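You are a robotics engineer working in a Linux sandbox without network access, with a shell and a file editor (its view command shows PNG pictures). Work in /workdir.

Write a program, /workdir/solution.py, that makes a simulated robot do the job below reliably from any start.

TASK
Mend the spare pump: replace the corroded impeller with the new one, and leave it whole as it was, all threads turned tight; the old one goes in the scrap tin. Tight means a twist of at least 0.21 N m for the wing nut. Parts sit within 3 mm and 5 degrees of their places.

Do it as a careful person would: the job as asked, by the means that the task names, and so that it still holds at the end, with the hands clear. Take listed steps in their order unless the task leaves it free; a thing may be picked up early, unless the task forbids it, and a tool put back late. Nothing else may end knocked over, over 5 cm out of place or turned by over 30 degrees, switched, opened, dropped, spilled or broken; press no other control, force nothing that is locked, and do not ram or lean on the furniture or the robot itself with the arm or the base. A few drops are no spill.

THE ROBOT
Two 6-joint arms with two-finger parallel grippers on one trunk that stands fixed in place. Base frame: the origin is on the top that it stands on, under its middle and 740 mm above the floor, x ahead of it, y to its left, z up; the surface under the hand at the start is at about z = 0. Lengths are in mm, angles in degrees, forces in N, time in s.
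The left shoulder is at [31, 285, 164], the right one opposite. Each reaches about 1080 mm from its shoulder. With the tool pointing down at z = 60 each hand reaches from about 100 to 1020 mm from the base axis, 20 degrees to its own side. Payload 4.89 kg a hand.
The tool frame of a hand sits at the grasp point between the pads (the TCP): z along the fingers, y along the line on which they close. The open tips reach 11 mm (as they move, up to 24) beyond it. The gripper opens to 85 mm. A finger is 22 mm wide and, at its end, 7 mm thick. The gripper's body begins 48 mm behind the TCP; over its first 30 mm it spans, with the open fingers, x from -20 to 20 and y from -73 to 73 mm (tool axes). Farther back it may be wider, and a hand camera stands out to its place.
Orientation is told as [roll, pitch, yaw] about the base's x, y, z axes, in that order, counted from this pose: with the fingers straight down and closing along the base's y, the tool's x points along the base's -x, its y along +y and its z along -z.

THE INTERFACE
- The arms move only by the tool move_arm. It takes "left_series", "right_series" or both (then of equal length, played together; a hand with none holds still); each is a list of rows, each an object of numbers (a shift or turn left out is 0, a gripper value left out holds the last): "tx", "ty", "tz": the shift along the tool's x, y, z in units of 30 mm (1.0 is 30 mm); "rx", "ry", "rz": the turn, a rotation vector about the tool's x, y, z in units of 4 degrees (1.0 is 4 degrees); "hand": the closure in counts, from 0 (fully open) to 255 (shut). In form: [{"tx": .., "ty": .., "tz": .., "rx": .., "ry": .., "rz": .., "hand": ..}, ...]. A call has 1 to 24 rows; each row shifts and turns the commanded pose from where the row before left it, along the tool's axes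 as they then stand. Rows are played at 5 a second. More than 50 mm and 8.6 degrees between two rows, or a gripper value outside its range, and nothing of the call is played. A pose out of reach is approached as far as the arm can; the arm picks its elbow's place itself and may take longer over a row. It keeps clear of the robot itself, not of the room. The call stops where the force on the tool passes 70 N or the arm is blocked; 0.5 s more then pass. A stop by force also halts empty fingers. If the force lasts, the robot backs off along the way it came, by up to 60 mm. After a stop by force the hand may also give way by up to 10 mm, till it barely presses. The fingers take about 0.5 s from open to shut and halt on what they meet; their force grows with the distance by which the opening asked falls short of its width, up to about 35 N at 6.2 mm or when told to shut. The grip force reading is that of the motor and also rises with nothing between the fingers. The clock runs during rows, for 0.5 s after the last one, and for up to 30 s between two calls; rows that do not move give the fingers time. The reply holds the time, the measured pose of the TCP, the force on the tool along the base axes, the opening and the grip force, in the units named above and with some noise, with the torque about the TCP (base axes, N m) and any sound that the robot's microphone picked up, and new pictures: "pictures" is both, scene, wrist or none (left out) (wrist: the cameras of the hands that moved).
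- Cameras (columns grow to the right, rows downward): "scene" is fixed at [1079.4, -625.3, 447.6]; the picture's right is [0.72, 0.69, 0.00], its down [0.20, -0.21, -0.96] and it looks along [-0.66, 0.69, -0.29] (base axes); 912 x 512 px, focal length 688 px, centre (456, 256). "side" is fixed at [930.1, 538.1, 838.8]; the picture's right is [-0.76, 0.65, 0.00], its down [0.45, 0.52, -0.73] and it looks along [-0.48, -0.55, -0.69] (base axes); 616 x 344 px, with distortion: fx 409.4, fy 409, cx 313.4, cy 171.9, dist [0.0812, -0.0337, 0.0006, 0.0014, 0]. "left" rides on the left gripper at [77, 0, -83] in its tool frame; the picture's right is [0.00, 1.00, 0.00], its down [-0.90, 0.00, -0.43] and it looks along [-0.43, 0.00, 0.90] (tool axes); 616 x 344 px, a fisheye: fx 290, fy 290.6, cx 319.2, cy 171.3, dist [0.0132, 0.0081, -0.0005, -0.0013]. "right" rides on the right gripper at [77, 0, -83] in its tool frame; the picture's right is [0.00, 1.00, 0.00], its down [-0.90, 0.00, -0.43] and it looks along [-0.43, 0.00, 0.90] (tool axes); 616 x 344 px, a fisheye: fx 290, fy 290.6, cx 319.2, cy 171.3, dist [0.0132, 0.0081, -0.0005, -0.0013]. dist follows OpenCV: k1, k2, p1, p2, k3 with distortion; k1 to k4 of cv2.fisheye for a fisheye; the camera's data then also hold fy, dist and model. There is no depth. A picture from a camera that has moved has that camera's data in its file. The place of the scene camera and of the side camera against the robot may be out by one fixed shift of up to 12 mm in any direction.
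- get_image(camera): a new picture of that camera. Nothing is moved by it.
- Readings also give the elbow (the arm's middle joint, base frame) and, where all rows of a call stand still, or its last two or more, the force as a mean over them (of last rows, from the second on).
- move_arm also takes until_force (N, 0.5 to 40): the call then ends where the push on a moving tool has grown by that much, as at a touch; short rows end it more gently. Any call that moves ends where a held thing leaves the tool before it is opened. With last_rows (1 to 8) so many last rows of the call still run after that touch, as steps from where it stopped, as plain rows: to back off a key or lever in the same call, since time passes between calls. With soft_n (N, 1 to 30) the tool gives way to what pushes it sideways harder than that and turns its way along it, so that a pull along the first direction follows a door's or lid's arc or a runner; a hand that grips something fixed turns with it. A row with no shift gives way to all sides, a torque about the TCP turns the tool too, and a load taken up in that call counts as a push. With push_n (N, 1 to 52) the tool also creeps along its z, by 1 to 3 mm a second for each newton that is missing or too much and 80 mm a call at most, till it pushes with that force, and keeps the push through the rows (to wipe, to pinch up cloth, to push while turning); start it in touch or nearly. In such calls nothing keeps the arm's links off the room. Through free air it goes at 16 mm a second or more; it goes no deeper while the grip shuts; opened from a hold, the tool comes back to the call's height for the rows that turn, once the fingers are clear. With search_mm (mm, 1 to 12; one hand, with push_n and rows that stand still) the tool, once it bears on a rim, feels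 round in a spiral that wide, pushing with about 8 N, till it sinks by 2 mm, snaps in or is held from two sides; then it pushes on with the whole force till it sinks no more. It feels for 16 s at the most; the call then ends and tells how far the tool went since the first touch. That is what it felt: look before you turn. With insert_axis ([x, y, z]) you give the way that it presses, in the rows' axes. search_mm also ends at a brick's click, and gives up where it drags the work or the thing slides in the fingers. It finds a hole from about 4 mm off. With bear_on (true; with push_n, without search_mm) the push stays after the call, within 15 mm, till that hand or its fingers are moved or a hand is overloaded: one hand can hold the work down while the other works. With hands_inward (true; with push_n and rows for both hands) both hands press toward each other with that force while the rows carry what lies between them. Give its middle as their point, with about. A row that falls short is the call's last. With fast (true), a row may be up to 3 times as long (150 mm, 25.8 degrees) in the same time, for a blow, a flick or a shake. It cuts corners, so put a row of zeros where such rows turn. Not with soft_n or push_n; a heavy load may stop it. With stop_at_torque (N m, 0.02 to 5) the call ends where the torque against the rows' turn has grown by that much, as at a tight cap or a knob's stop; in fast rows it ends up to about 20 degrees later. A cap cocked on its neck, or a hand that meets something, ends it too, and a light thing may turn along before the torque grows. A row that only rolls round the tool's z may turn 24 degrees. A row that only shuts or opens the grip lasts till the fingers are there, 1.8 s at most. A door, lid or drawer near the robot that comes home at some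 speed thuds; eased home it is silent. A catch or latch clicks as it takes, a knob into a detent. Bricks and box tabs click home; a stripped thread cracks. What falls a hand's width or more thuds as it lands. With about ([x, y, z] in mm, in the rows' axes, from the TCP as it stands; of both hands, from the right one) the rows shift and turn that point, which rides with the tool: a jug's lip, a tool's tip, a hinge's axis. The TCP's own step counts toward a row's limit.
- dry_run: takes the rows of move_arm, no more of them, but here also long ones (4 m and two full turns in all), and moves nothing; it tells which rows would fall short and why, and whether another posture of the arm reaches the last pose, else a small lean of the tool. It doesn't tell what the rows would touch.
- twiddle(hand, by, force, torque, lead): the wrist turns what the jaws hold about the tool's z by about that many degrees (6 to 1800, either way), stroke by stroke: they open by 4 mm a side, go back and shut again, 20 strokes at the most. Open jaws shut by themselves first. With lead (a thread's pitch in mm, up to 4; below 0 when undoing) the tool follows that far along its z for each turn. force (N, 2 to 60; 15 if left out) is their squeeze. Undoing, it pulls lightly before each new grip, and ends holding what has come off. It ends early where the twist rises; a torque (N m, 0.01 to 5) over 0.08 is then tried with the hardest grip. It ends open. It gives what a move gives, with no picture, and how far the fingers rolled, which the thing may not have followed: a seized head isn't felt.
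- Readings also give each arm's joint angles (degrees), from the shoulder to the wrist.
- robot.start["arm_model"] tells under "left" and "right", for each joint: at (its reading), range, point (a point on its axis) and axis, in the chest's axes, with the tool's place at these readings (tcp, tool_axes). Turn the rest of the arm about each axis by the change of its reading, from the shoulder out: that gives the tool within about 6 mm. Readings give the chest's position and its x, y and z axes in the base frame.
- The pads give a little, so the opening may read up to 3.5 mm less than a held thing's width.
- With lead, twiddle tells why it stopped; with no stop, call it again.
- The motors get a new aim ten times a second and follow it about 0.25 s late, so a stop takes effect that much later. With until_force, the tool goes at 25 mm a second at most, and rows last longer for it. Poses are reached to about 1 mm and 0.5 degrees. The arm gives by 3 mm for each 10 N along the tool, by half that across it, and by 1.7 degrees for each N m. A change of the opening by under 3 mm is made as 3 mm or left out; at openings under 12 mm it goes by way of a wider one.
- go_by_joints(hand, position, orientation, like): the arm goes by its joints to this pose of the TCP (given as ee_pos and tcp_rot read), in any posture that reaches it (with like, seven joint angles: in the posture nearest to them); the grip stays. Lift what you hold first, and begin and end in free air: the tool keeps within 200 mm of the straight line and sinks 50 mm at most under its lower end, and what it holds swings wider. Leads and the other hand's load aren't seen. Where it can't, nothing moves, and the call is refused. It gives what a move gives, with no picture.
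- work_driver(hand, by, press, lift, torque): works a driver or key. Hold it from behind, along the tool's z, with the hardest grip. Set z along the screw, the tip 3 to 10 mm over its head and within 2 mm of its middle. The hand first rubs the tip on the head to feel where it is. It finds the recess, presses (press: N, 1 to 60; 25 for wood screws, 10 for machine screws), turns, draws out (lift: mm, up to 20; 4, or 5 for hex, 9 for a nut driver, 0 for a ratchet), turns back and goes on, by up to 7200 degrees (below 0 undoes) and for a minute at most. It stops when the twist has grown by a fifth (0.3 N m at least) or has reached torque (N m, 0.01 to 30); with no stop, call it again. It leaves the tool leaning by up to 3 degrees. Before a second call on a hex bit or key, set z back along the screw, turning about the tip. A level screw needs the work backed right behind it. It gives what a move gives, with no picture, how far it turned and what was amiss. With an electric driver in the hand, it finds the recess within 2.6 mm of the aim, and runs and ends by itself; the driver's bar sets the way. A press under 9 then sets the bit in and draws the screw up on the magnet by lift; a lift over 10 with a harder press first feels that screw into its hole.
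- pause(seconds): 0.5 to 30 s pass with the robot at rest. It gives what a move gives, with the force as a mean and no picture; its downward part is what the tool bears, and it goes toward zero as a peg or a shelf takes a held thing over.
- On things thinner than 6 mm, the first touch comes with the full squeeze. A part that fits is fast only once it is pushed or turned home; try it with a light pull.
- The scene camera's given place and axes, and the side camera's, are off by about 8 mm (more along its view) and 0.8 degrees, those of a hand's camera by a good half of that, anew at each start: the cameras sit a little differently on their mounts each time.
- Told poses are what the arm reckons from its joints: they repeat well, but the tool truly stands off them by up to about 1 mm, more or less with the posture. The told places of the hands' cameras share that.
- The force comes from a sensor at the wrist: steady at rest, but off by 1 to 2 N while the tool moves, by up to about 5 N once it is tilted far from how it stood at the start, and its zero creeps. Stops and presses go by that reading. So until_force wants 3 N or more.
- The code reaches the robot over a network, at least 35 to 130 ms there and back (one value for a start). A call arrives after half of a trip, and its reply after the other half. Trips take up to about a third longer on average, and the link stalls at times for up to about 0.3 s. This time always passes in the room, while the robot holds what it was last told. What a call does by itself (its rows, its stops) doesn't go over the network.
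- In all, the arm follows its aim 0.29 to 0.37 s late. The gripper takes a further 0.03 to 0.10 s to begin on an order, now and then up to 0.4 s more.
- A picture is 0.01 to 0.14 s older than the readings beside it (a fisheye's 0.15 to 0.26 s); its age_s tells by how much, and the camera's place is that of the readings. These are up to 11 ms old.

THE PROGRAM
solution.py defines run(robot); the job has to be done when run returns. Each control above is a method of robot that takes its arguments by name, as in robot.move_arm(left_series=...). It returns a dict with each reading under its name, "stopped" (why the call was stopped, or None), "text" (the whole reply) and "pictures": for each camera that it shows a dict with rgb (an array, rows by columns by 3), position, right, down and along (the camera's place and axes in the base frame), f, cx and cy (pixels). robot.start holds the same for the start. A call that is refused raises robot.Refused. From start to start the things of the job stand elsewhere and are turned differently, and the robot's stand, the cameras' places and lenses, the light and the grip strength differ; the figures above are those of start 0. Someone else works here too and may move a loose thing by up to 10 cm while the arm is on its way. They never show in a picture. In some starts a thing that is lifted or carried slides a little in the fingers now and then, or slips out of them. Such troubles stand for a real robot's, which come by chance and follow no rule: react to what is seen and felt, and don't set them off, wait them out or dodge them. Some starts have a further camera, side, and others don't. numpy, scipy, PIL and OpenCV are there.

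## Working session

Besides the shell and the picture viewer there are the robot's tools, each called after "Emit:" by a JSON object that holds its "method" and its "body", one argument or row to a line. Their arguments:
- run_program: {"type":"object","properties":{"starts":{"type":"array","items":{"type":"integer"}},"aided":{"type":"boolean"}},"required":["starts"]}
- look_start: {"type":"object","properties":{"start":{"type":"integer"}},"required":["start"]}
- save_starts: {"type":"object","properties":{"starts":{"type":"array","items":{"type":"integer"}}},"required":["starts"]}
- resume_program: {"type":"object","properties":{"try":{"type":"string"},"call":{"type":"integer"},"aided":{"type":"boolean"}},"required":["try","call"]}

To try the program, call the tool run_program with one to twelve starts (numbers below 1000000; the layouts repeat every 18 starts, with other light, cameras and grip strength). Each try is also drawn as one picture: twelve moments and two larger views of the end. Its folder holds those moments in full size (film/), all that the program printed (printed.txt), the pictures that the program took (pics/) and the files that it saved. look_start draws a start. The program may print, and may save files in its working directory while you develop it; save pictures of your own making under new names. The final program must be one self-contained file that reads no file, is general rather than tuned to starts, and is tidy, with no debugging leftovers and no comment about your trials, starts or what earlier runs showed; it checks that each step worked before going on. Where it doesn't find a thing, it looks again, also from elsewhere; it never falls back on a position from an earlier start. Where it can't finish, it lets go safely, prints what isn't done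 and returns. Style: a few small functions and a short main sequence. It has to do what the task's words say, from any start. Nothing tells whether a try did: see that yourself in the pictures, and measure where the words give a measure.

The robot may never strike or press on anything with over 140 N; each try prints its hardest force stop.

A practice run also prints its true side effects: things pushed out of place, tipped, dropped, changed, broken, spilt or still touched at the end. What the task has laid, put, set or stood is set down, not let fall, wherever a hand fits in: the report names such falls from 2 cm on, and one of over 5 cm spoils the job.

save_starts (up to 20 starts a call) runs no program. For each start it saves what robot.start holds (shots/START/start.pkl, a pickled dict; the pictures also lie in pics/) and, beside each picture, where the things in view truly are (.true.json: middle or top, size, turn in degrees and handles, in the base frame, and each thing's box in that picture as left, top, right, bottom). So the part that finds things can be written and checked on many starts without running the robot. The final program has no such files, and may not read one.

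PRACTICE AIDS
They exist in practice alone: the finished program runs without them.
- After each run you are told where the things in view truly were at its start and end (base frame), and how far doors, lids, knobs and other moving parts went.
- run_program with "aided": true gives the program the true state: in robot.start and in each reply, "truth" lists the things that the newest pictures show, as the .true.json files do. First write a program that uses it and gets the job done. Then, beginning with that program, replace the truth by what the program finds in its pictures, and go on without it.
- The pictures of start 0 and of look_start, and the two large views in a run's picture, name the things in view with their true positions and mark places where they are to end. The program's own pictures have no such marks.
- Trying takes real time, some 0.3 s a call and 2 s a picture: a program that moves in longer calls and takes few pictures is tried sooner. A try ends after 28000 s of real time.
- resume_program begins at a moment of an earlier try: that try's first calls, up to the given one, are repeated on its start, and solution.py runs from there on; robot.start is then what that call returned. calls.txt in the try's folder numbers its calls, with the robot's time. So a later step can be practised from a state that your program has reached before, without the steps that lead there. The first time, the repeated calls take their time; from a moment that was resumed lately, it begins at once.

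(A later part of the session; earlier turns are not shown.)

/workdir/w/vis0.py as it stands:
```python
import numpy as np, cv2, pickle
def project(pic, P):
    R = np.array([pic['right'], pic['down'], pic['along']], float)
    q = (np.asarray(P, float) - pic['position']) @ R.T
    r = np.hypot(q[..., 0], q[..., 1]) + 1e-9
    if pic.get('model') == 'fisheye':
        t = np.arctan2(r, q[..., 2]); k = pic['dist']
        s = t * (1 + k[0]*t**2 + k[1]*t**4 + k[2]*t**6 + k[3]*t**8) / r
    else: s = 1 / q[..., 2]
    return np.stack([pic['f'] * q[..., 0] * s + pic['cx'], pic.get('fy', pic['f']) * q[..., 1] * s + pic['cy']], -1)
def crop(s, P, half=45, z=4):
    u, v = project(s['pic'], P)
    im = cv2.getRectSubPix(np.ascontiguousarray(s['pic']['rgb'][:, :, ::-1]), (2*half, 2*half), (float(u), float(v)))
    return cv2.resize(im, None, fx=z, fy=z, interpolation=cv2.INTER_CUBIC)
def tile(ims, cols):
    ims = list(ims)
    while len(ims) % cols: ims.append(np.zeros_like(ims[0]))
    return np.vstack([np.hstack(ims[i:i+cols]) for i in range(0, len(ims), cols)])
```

View /workdir/w/s.png

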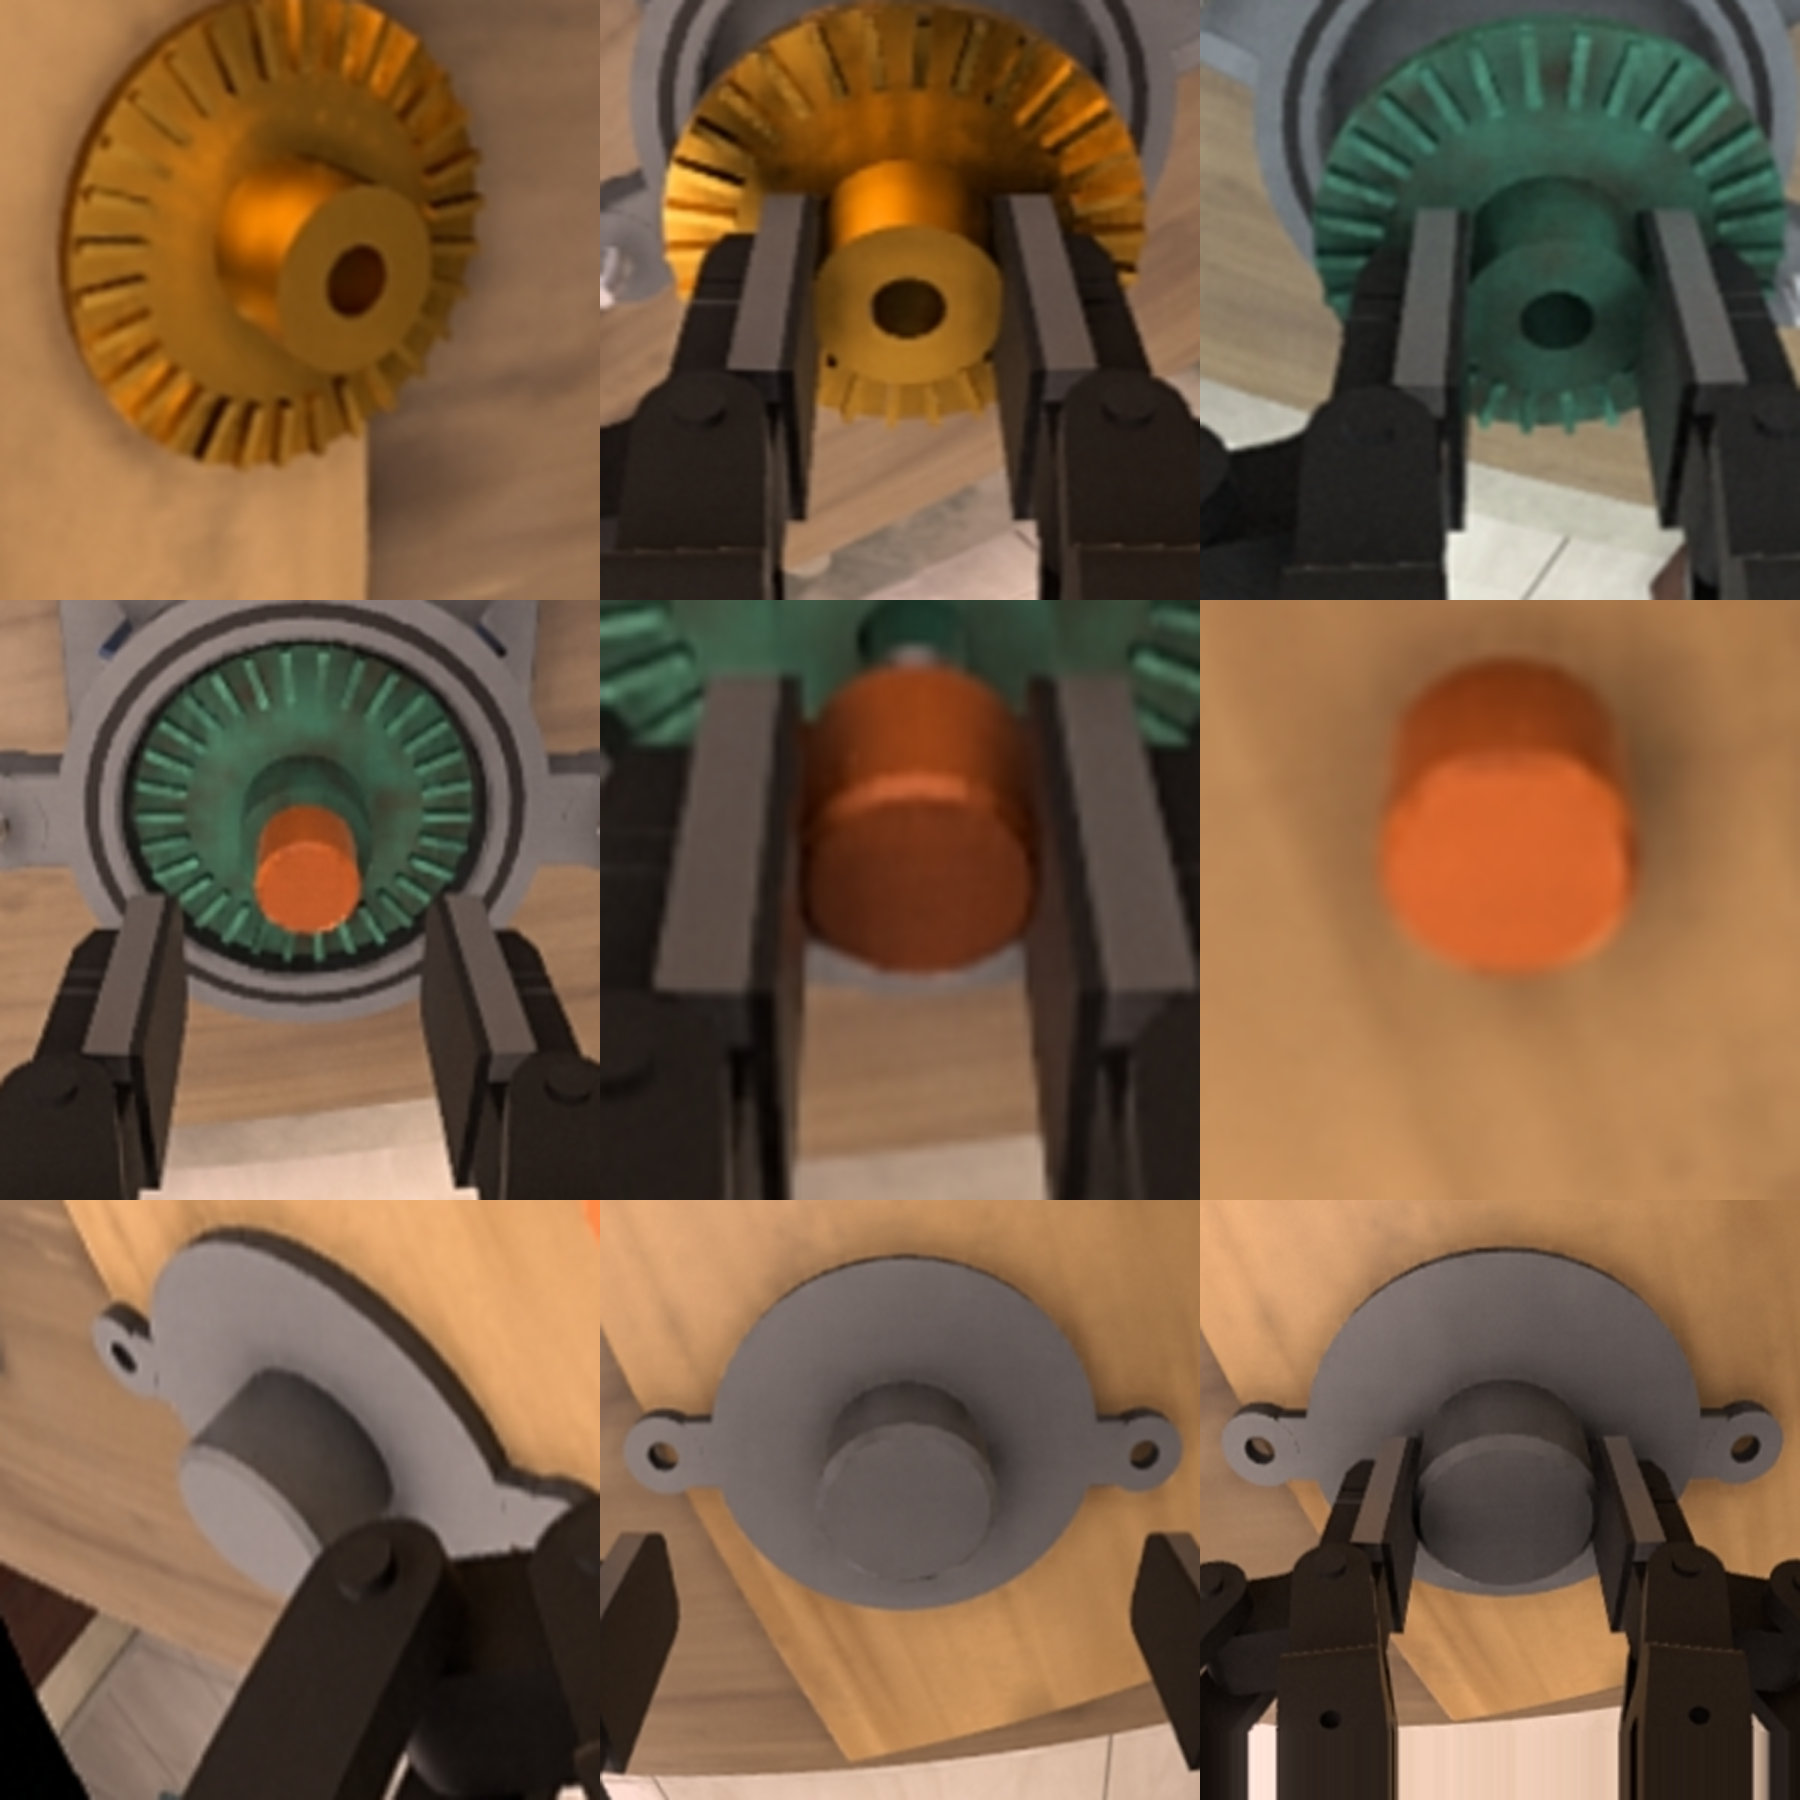

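```bash
cd /workdir; cat > w/v1.py <<'E'
import cv2
import numpy as np
from scipy.optimize import least_squares
from scipy.spatial import ConvexHull
from scipy.spatial.transform import Rotation

DOWN = np.diag([-1.0, 1.0, -1.0, 1.0])


def frame(x=0.0, y=0.0, z=0.0, roll=0.0, pitch=0.0, yaw=0.0):
    """A pose as a 4 x 4 matrix."""
    m = np.eye(4)
    m[:3, :3] = Rotation.from_euler("xyz", [roll, pitch, yaw], degrees=True).as_matrix()
    m[:3, 3] = x, y, z
    return m


def apply(pose, points):
    return np.asarray(points) @ pose[:3, :3].T + pose[:3, 3]


def wrap(angle, period=360.0):
    return (angle + period / 2) % period - period / 2


def yaw_of(pose):
    return np.degrees(np.arctan2(pose[1, 0], pose[0, 0]))


def rod(radius, low, high, x=0.0):
    a = np.radians(np.arange(0, 360, 10 if radius > 8 else 20))
    return [(x + radius * np.cos(t), radius * np.sin(t), z) for t in a for z in (low, high)]


def slab(profile, y0, y1):
    return [(x, y, z) for x, z in profile for y in (y0, y1)]


def box(x, y, low, high):
    return slab([(-x, low), (x, low), (x, high), (-x, high)], -y, y)


def blocked(planes, points, eye):
    """Whether the sight lines from the points to the eye pass through a convex solid."""
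    start = points @ planes[:, :3].T + planes[:, 3] + 0.15
    end = planes[:, :3] @ eye + planes[:, 3] + 0.15
    cross = start / (start - end + 1e-12)
    enter = np.where(start > end, cross, 0).max(1)
    leave = np.where(start < end, cross, 1).min(1)
    return np.maximum(enter, 0) < np.minimum(leave, 1)


class Shape:
    """A thing made of convex solids, known by points along its edges."""

    def __init__(self, step, *solids):
        self.solids = [np.array(s, float) for s in solids]
        self.planes, rows = [], []
        for k, corners in enumerate(self.solids):
            hull = ConvexHull(corners)
            self.planes.append(np.unique(hull.equations.round(5), axis=0))
            for i, j in np.ndindex(hull.neighbors.shape):
                other = hull.neighbors[i, j]
                n1, n2 = hull.equations[i, :3], hull.equations[other, :3]
                if other > i and n1 @ n2 < 0.999:
                    a, b = corners[np.delete(hull.simplices[i], j)]
                    length = np.linalg.norm(b - a)
                    count = max(1, round(length / step))
                    rows += [[a + (b - a) * (t + 0.5) / count, (b - a) / length, n1, n2, [k, length / count, 0]] for t in range(count)]
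        self.points, self.tangents, self.n1, self.n2, self.info = np.array(rows).transpose(1, 0, 2)
        self.sharp = (self.n1 * self.n2).sum(1) < 0.6

    def outline(self, eye):
        """Which edge points show from an eye given in the thing's own frame."""
        sight = eye - self.points
        a, b = (self.n1 * sight).sum(1) > 0, (self.n2 * sight).sum(1) > 0
        shown = np.flatnonzero((a != b) | (a & self.sharp))
        for planes in self.planes:
            shown = shown[~blocked(planes, self.points[shown], eye)]
        return shown


class View:
    """One picture of a hand camera, with its place corrected by the mount."""

    def __init__(self, pic, tool, opening, mount):
        self.pic, self.tool, self.mount = pic, tool, mount
        self.told = np.eye(4)
        self.told[:3] = np.transpose([pic[k] for k in ("right", "down", "along", "position")])
        self.rgb = cv2.GaussianBlur(pic["rgb"].astype(np.float32), (0, 0), 0.7)
        self.gx, self.gy = (cv2.Sobel(self.rgb, -1, *d, scale=1 / 8) for d in ((1, 0), (0, 1)))
        tip = 24 if opening < 60 else 24 - (opening - 60) * 0.5
        half = opening / 2
        self.fingers = [
            ConvexHull([(x, s * y, z) for x in (-12, 12) for y, z in
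                        ((half, tip), (half + 9, tip), (half + 20, tip - 18), (half + 50, tip - 75), (half, tip - 75))]).equations
            for s in (-1, 1)]

    @property
    def camera(self):
        return self.told @ frame(*self.mount)

    def project(self, points, camera=None):
        q = apply(np.linalg.inv(self.camera if camera is None else camera), points)
        r = np.hypot(q[..., 0], q[..., 1]) + 1e-9
        t = np.arctan2(r, q[..., 2])
        bent = t * (1 + t * t * np.polyval(self.pic["dist"][::-1], t * t)) / r
        return q[..., :2] * bent[..., None] * (self.pic["f"], self.pic["fy"]) + (self.pic["cx"], self.pic["cy"])

    def sample(self, image, uv):
        uv = uv.astype(np.float32)
        return cv2.remap(image, uv[..., 0], uv[..., 1], cv2.INTER_LINEAR)

    def edges(self, shape, pose):
        """The edge points that should show, their pixels and their normals in the picture."""
        eye = self.camera[:3, 3]
        shown = shape.outline(apply(np.linalg.inv(pose), eye))
        to_tool = np.linalg.inv(self.tool)
        for planes in self.fingers:
            shown = shown[~blocked(planes, apply(to_tool @ pose, shape.points[shown]), apply(to_tool, eye))]
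        uv = self.project(apply(pose, shape.points[shown]))
        along = self.project(apply(pose, shape.points[shown] + 0.1 * shape.tangents[shown])) - uv
        normal = along[:, ::-1] * (1, -1) / (np.linalg.norm(along, axis=1, keepdims=True) + 1e-9)
        inside = ((uv > 3) & (uv < np.array(self.rgb.shape[1::-1]) - 4)).all(1)
        self.shown = shown[inside]
        return shape.points[shown][inside], uv[inside], normal[inside]

    def snap(self, uv, normal, reach):
        """For each point the nearby picture edge of like direction, and how clear it is."""
        steps = np.linspace(-reach, reach, 41)
        line = uv[:, None] + normal[:, None] * steps[:, None]
        gx, gy = self.sample(self.gx, line), self.sample(self.gy, line)
        nx, ny = normal.T[:, :, None, None]
        across, along = np.linalg.norm(gx * nx + gy * ny, axis=2), np.linalg.norm(gx * ny - gy * nx, axis=2)
        peak = (across >= np.roll(across, 1, 1)) & (across >= np.roll(across, -1, 1))
        peak[:, [0, -1]] = False
        clear = np.maximum(across - 1.5 * along, 0) * peak
        clear = clear / (clear + 4)
        best = (clear * np.exp(-(steps / reach) ** 2)).argmax(1)
        return uv + normal * steps[best, None], clear[np.arange(len(uv)), best]


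def refine(views, shape, pose, slack, reaches=(4, 3, 2, 1.5), mount=False):
    """Shifts and turns the pose, in its own frame, till the shape's edges lie on those of the pictures."""
    spread = np.r_[slack, [4, 4, 4, 0.5, 0.5, 0.5] if mount else []]
    free = np.flatnonzero(spread)
    x = np.zeros(12)

    def misses(values, pairs):
        x[free] = values
        if mount:
            views[0].mount[:] = x[6:]
        moved = pose @ frame(*x[:6])
        return np.concatenate([((v.project(apply(moved, p)) - q) * n).sum(1) * w for v, p, n, q, w in pairs]
                              + [values / spread[free]])

    for reach in reaches:
        pairs = []
        for v in views:
            points, uv, normal = v.edges(shape, pose @ frame(*x[:6]))
            if len(points):
                pairs.append((v, points, normal, *v.snap(uv, normal, reach)))
        misses(least_squares(misses, x[free], args=(pairs,), loss="cauchy", f_scale=reach / 5, max_nfev=12).x, pairs)
    return pose @ frame(*x[:6])
E
cat > w/dev.py <<'E'
import pickle,glob,sys
sys.path.insert(0,'/workdir/w')
from v1 import *
from vis0 import tile
RUNS=sorted(glob.glob('/workdir/runs/01[35]*/shots.pkl'))
def load(f):
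    S=pickle.load(open(f,'rb')); M={'left':np.zeros(6),'right':np.zeros(6)}
    for s in S:
        if s['cam'] in M: s['v']=View(s['pic'],frame(*s['pos'],*s['rot'])@DOWN,s['width'],M[s['cam']])
    return S,M
def truth(s,name,k=0):
    c=[t for t in s['truth'] if t['name']==name]; c.sort(key=lambda t:np.linalg.norm(np.array(t['centre'])-s['pos'])); return c[k] if len(c)>k else None
def overlay(v,shape,pose,half=60,size=600,at=None):
    c=v.project(apply(pose,[0,0,10] if at is None else at)); z=size/(2*half)
    A=np.array([[z,0,size/2-z*c[0]],[0,z,size/2-z*c[1]]])
    im=cv2.warpAffine(np.ascontiguousarray(v.pic['rgb'][:,:,::-1]),A,(size,size),flags=cv2.INTER_CUBIC)
    p,uv,n=v.edges(shape,pose)
    for q in uv@A[:,:2].T+A[:,2]: cv2.circle(im,tuple(int(round(a*8)) for a in q),10,(255,255,0),-1,cv2.LINE_AA,3)
    return im
def resid(views,shape,poses,reach=2.5):
    out={}
    for v,pose in zip(views,poses):
        p,uv,n=v.edges(shape,pose); q,w=v.snap(uv,n,reach); idx=v.shown
        o=shape.n1[idx]+shape.n2[idx]; d=v.project(apply(pose,p+0.1*o))-uv
        sg=np.sign((d*n).sum(1)); mm=np.linalg.norm(apply(pose,p)-v.camera[:3,3],axis=1)/290
        r=((q-uv)*n).sum(1)*sg*mm
        for i,ri,wi in zip(idx,r,w):
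            k=(int(shape.info[i,0]), round(shape.points[i,2],1) if abs(shape.tangents[i,2])<0.1 else 'side')
            out.setdefault(k,[]).append((ri,wi))
    for k in sorted(out,key=str):
        a=np.array(out[k]); g=a[a[:,1]>0.3]
        print(k,len(a),'clear %.2f'%a[:,1].mean(),'res %.2f iqr %.2f'%(np.median(g[:,0]),np.subtract(*np.percentile(g[:,0],[75,25]))) if len(g)>3 else '')
E
cat > w/c.py <<'E'
from dev import *
import time
def cover(z): return [rod(47,z,z+6),rod(19,z+6,z+30.5)+rod(17.5,z+31,z+32),rod(10.5,z,z+6,60),rod(10.5,z,z+6,-60),box(58,9,z,z+6)]
CLOSED=Shape(3,box(75,75,0,6),rod(50,6,95),rod(47,95,122),*cover(122),*[rod(r,128,h,x) for x in (-60,60) for r,h in ((8.5,141),(3.2,141.1))])
ims=[];V=[];P=[]
for f in RUNS:
    S,M=load(f); views=[s['v'] for s in S if s['tag']=='pump']; t=truth(S[5],'pump cover')
    t0=time.time()
    p=refine(views,CLOSED,frame(*t['centre'][:2],0,yaw=t['yaw']),[10,10,0,0,0,10],(14,12,8,6,4,3,2,1.5),mount=True)
    print(f[14:-10],t['centre'],t['yaw'],p[:2,3].round(2),round(yaw_of(p),2),M['left'].round(2),round(time.time()-t0,1))
    V+=views;P+=[p]*4
    if len(ims)<6: ims+=[overlay(v,CLOSED,p,150,at=[0,0,100]) for v in views[:3]]
resid(V,CLOSED,P)
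cv2.imwrite('/workdir/w/s.png',tile(ims,3))
E
cd w; python3 c.py
```

```text
013_start17 [424.0, 37.0, 138.0] 103.0 [425.04  37.8 ] 102.35 [ 0.04  1.7   3.66 -0.04  0.02  0.64] 1.3
015_start1 [413.0, 15.0, 138.0] 123.0 [413.15  15.04] 125.17 [-0.85  0.71 -0.19 -0.27  0.51 -1.71] 1.4
015_start11 [455.0, 33.0, 138.0] 39.0 [454.83  33.65] 38.21 [ 2.32  3.02 -4.36 -0.26  0.35  0.92] 1.0
015_start12 [526.0, -95.0, 138.0] 81.0 [525.57 -95.63] 80.87 [-2.67  6.27  1.51  0.22  0.34  0.1 ] 0.9
015_start15 [586.0, -39.0, 138.0] 128.0 [585.86 -39.45] 127.44 [-1.94 -1.36  0.28 -0.44  0.17  0.15] 0.9
015_start2 [546.0, 65.0, 138.0] 117.0 [546.34  64.51] 117.34 [-0.38  3.13 -1.49 -0.36  0.35 -0.1 ] 1.0
015_start3 [483.0, -62.0, 138.0] 45.0 [482.58 -62.43] 44.52 [-0.92 -1.67 -8.72 -0.36  0.64 -0.19] 0.9
(0, 'side') 8 clear 0.29 res 0.37 iqr 1.81
(0, np.float64(0.0)) 100 clear 0.70 res -0.29 iqr 0.74
(0, np.float64(6.0)) 3395 clear 0.56 res -0.29 iqr 1.42
(1, 'side') 1460 clear 0.45 res 1.07 iqr 1.12
(1, np.float64(6.0)) 555 clear 0.58 res 1.23 iqr 1.47
(1, np.float64(95.0)) 1026 clear 0.41 res 0.00 iqr 1.57
(10, 'side') 224 clear 0.59 res 0.00 iqr 0.61
(10, np.float64(128.0)) 454 clear 0.51 res -0.15 iqr 0.74
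(10, np.float64(141.0)) 1008 clear 0.72 res 0.06 iqr 0.54
(11, np.float64(141.1)) 504 clear 0.86 res 0.00 iqr 0.57
(2, 'side') 440 clear 0.87 res -0.20 iqr 0.39
(2, np.float64(122.0)) 726 clear 0.88 res -0.11 iqr 0.47
(2, np.float64(95.0)) 599 clear 0.61 res -0.48 iqr 1.21
(3, 'side') 98 clear 0.85 res -0.07 iqr 0.25
(3, np.float64(122.0)) 599 clear 0.88 res -0.21 iqr 0.50
(3, np.float64(128.0)) 3024 clear 0.65 res 0.21 iqr 0.40
(4, 'side') 448 clear 0.50 res -0.09 iqr 1.14
(4, np.float64(128.0)) 409 clear 0.80 res -0.07 iqr 0.31
(4, np.float64(152.5)) 599 clear 0.51 res -0.06 iqr 1.37
(5, 'side') 70 clear 0.69 res 0.00 iqr 0.41
(5, np.float64(122.0)) 200 clear 0.52 res 0.24 iqr 1.03
(5, np.float64(128.0)) 732 clear 0.47 res 0.07 iqr 1.10
(6, 'side') 73 clear 0.82 res 0.07 iqr 0.58
(6, np.float64(122.0)) 195 clear 0.59 res 0.30 iqr 1.24
(6, np.float64(128.0)) 725 clear 0.50 res 0.00 iqr 1.04
(7, np.float64(122.0)) 130 clear 0.50 res -0.23 iqr 1.58
(7, np.float64(128.0)) 1377 clear 0.22 res 0.00 iqr 0.99
(8, 'side') 224 clear 0.59 res 0.11 iqr 0.72
(8, np.float64(128.0)) 458 clear 0.54 res -0.23 iqr 0.75
(8, np.float64(141.0)) 1008 clear 0.76 res 0.20 iqr 0.52
(9, np.float64(141.1)) 504 clear 0.85 res 0.00 iqr 0.59
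```

View /workdir/w/s.png

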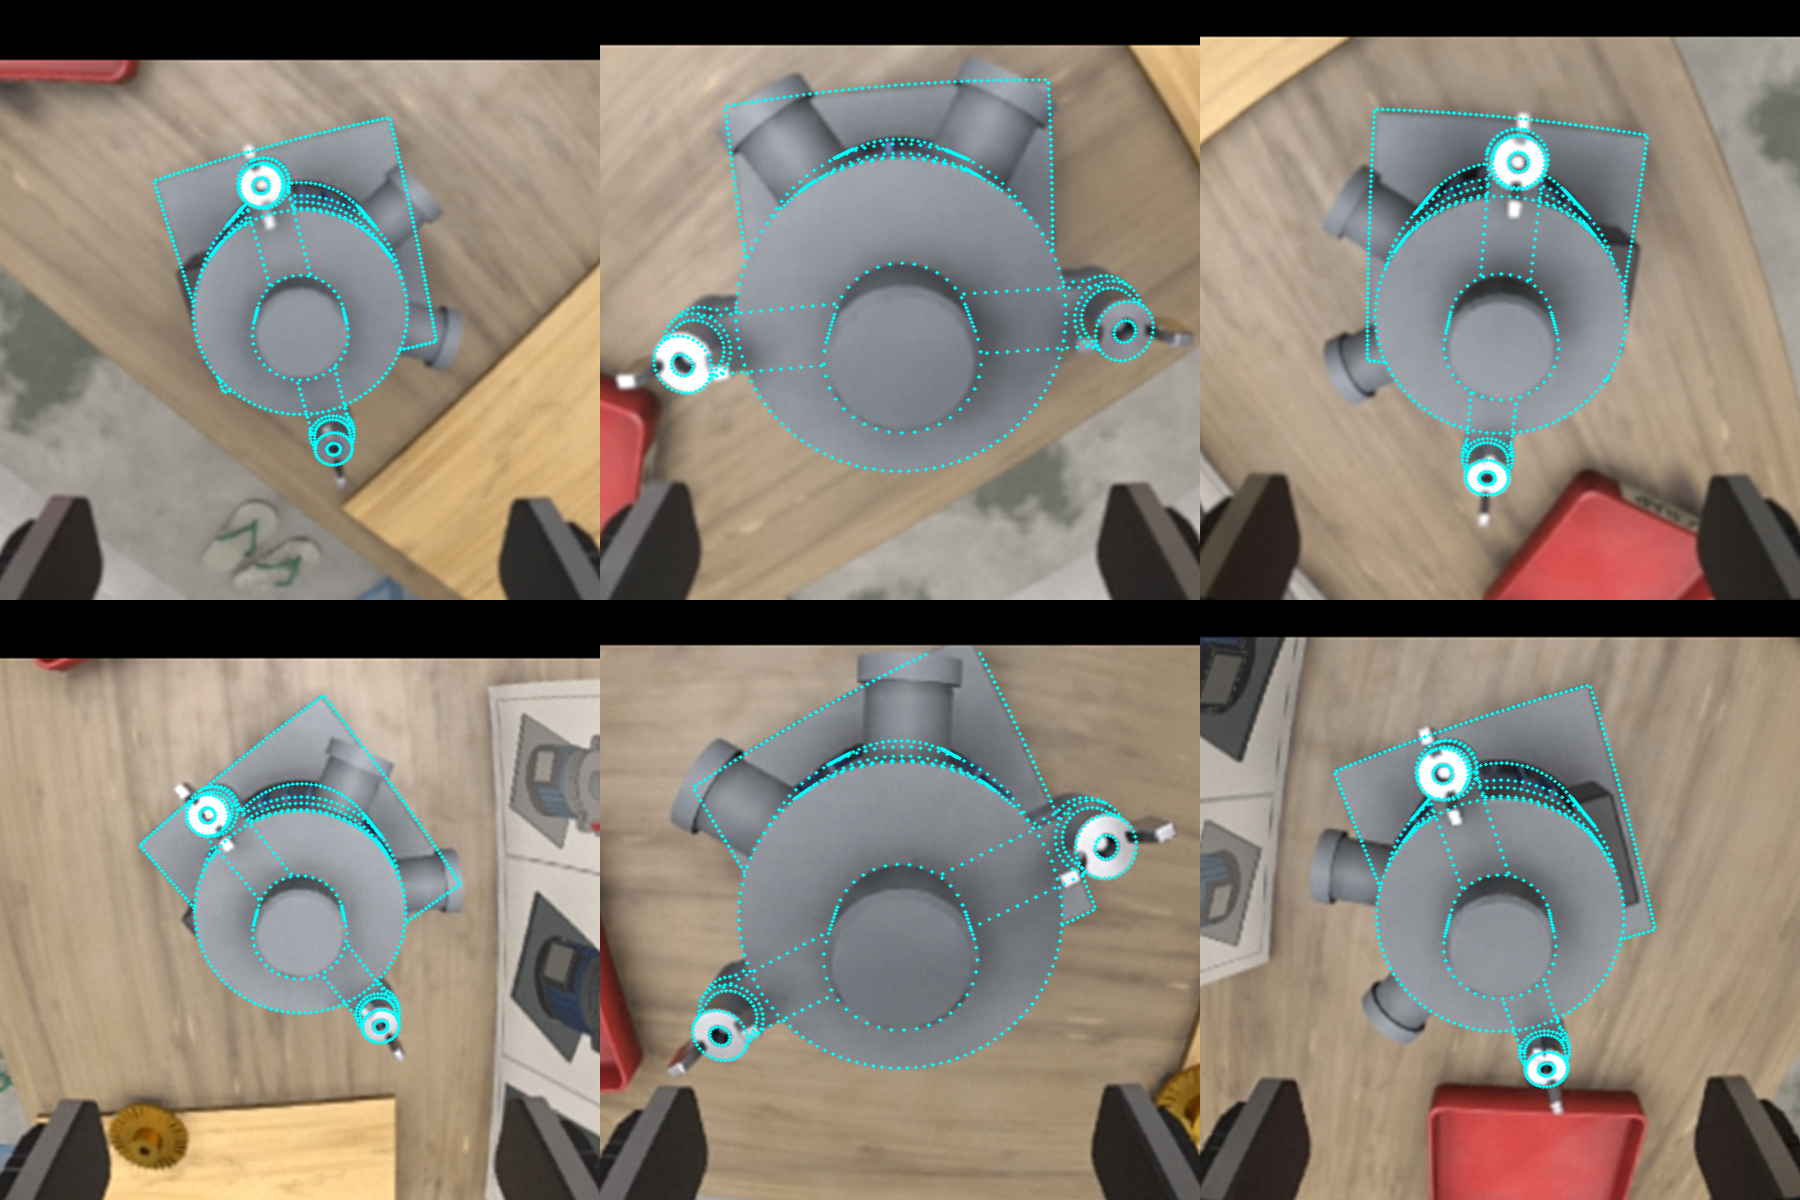

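```bash
cd /workdir; cat > w/c.py <<'E'
import pickle,glob,json,numpy as np,cv2,sys
sys.path.insert(0,'/workdir/w')
from vis0 import tile
def heading(s,p):
    d=np.array(p[:2])-[60,420*s]; return np.degrees(np.arctan2(d[1],d[0])+s*np.arcsin(133.3/np.hypot(*d)))
ims=[]
for k in range(18):
    T={}
    for f in glob.glob(f'/workdir/shots/{k}/pics/*.true.json'):
        J=json.load(open(f)); J=J if isinstance(J,list) else J.get('things',J)
        for t in J: T[t['name']]=t
    st=pickle.load(open(f'/workdir/shots/{k}/start.pkl','rb'))
    im=np.full((380,460,3),255,np.uint8); px=lambda p:(int(230-p[1]*0.38),int(340-p[0]*0.38))
    for n,c in (('pump motor',(200,0,0)),('scrap tin',(0,0,200)),('pump board',(0,180,220)),('spare pump leaflet',(120,120,120)),('new impeller',(0,120,255))):
        if n not in T: continue
        t=T[n]; a=np.radians(t['yaw']); R=np.array([[np.cos(a),-np.sin(a)],[np.sin(a),np.cos(a)]])
        q=np.array([[-1,-1],[1,-1],[1,1],[-1,1]])*t['size'][:2]/2@R.T+t['centre'][:2]
        cv2.polylines(im,[np.array([px(p) for p in q])],True,c,2)
    for s,n in ((1,'left'),(-1,'right')):
        cv2.circle(im,px([60,420*s]),30,(0,0,0),1); cv2.circle(im,px(st[n+'_ee_pos']),4,(0,150,0),-1); cv2.line(im,px([60,420*s]),px(st[n+'_elbow']),(0,150,0),1)
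    cv2.putText(im,f"{k} L {heading(1,st['left_ee_pos']):.0f} imp {heading(1,T['new impeller']['centre']) if 'new impeller' in T else 0:.0f} R {heading(-1,st['right_ee_pos']):.0f} tin {heading(-1,T['scrap tin']['centre']):.0f} p {heading(-1,T['pump motor']['centre']):.0f}",(5,20),0,0.6,(0,0,0),1)
    ims.append(im)
cv2.imwrite('/workdir/w/s.png',tile(ims,4))
E
python3 w/c.py
```

```text
Traceback (most recent call last):
  File "/workdir/w/c.py", line 21, in <module>
    cv2.putText(im,f"{k} L {heading(1,st['left_ee_pos']):.0f} imp {heading(1,T['new impeller']['centre']) if 'new impeller' in T else 0:.0f} R {heading(-1,st['right_ee_pos']):.0f} tin {heading(-1,T['scrap tin']['centre']):.0f} p {heading(-1,T['pump motor']['centre']):.0f}",(5,20),0,0.6,(0,0,0),1)
                                                                                                                                                                                                    ~^^^^^^^^^^^^^
KeyError: 'scrap tin'
```

View /workdir/w/s.png

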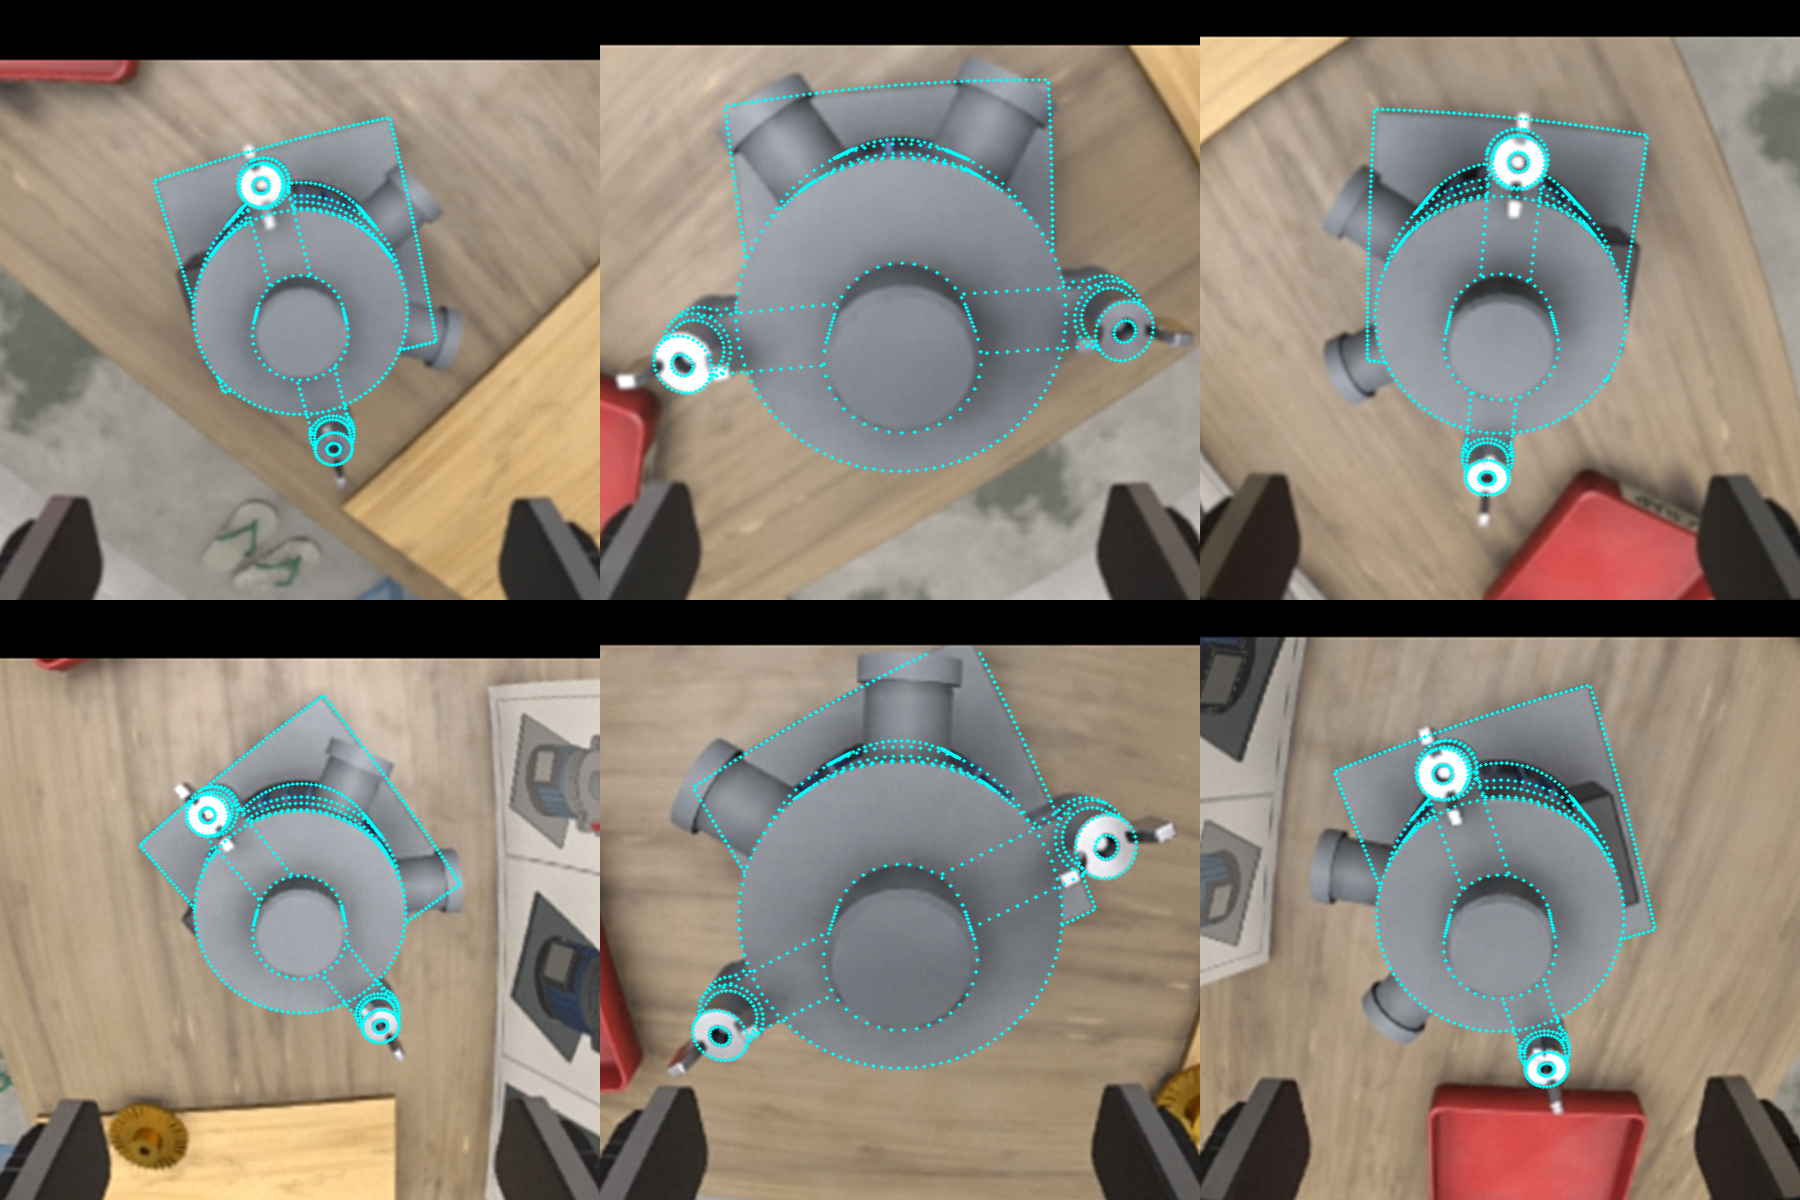

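```bash
cd /workdir; sed -i "s/tin {heading(-1,T\['scrap tin'\]\['centre'\]):.0f}/tin {heading(-1,T['scrap tin']['centre']) if 'scrap tin' in T else 0:.0f}/; s#shots/{k}/pics/\*.true.json'):#shots/{k}/pics/*.true.json')+glob.glob(f'/workdir/shots/{k+18}/pics/*.true.json'):#" w/c.py; python3 w/c.py && echo ok
```

```text
ok
```

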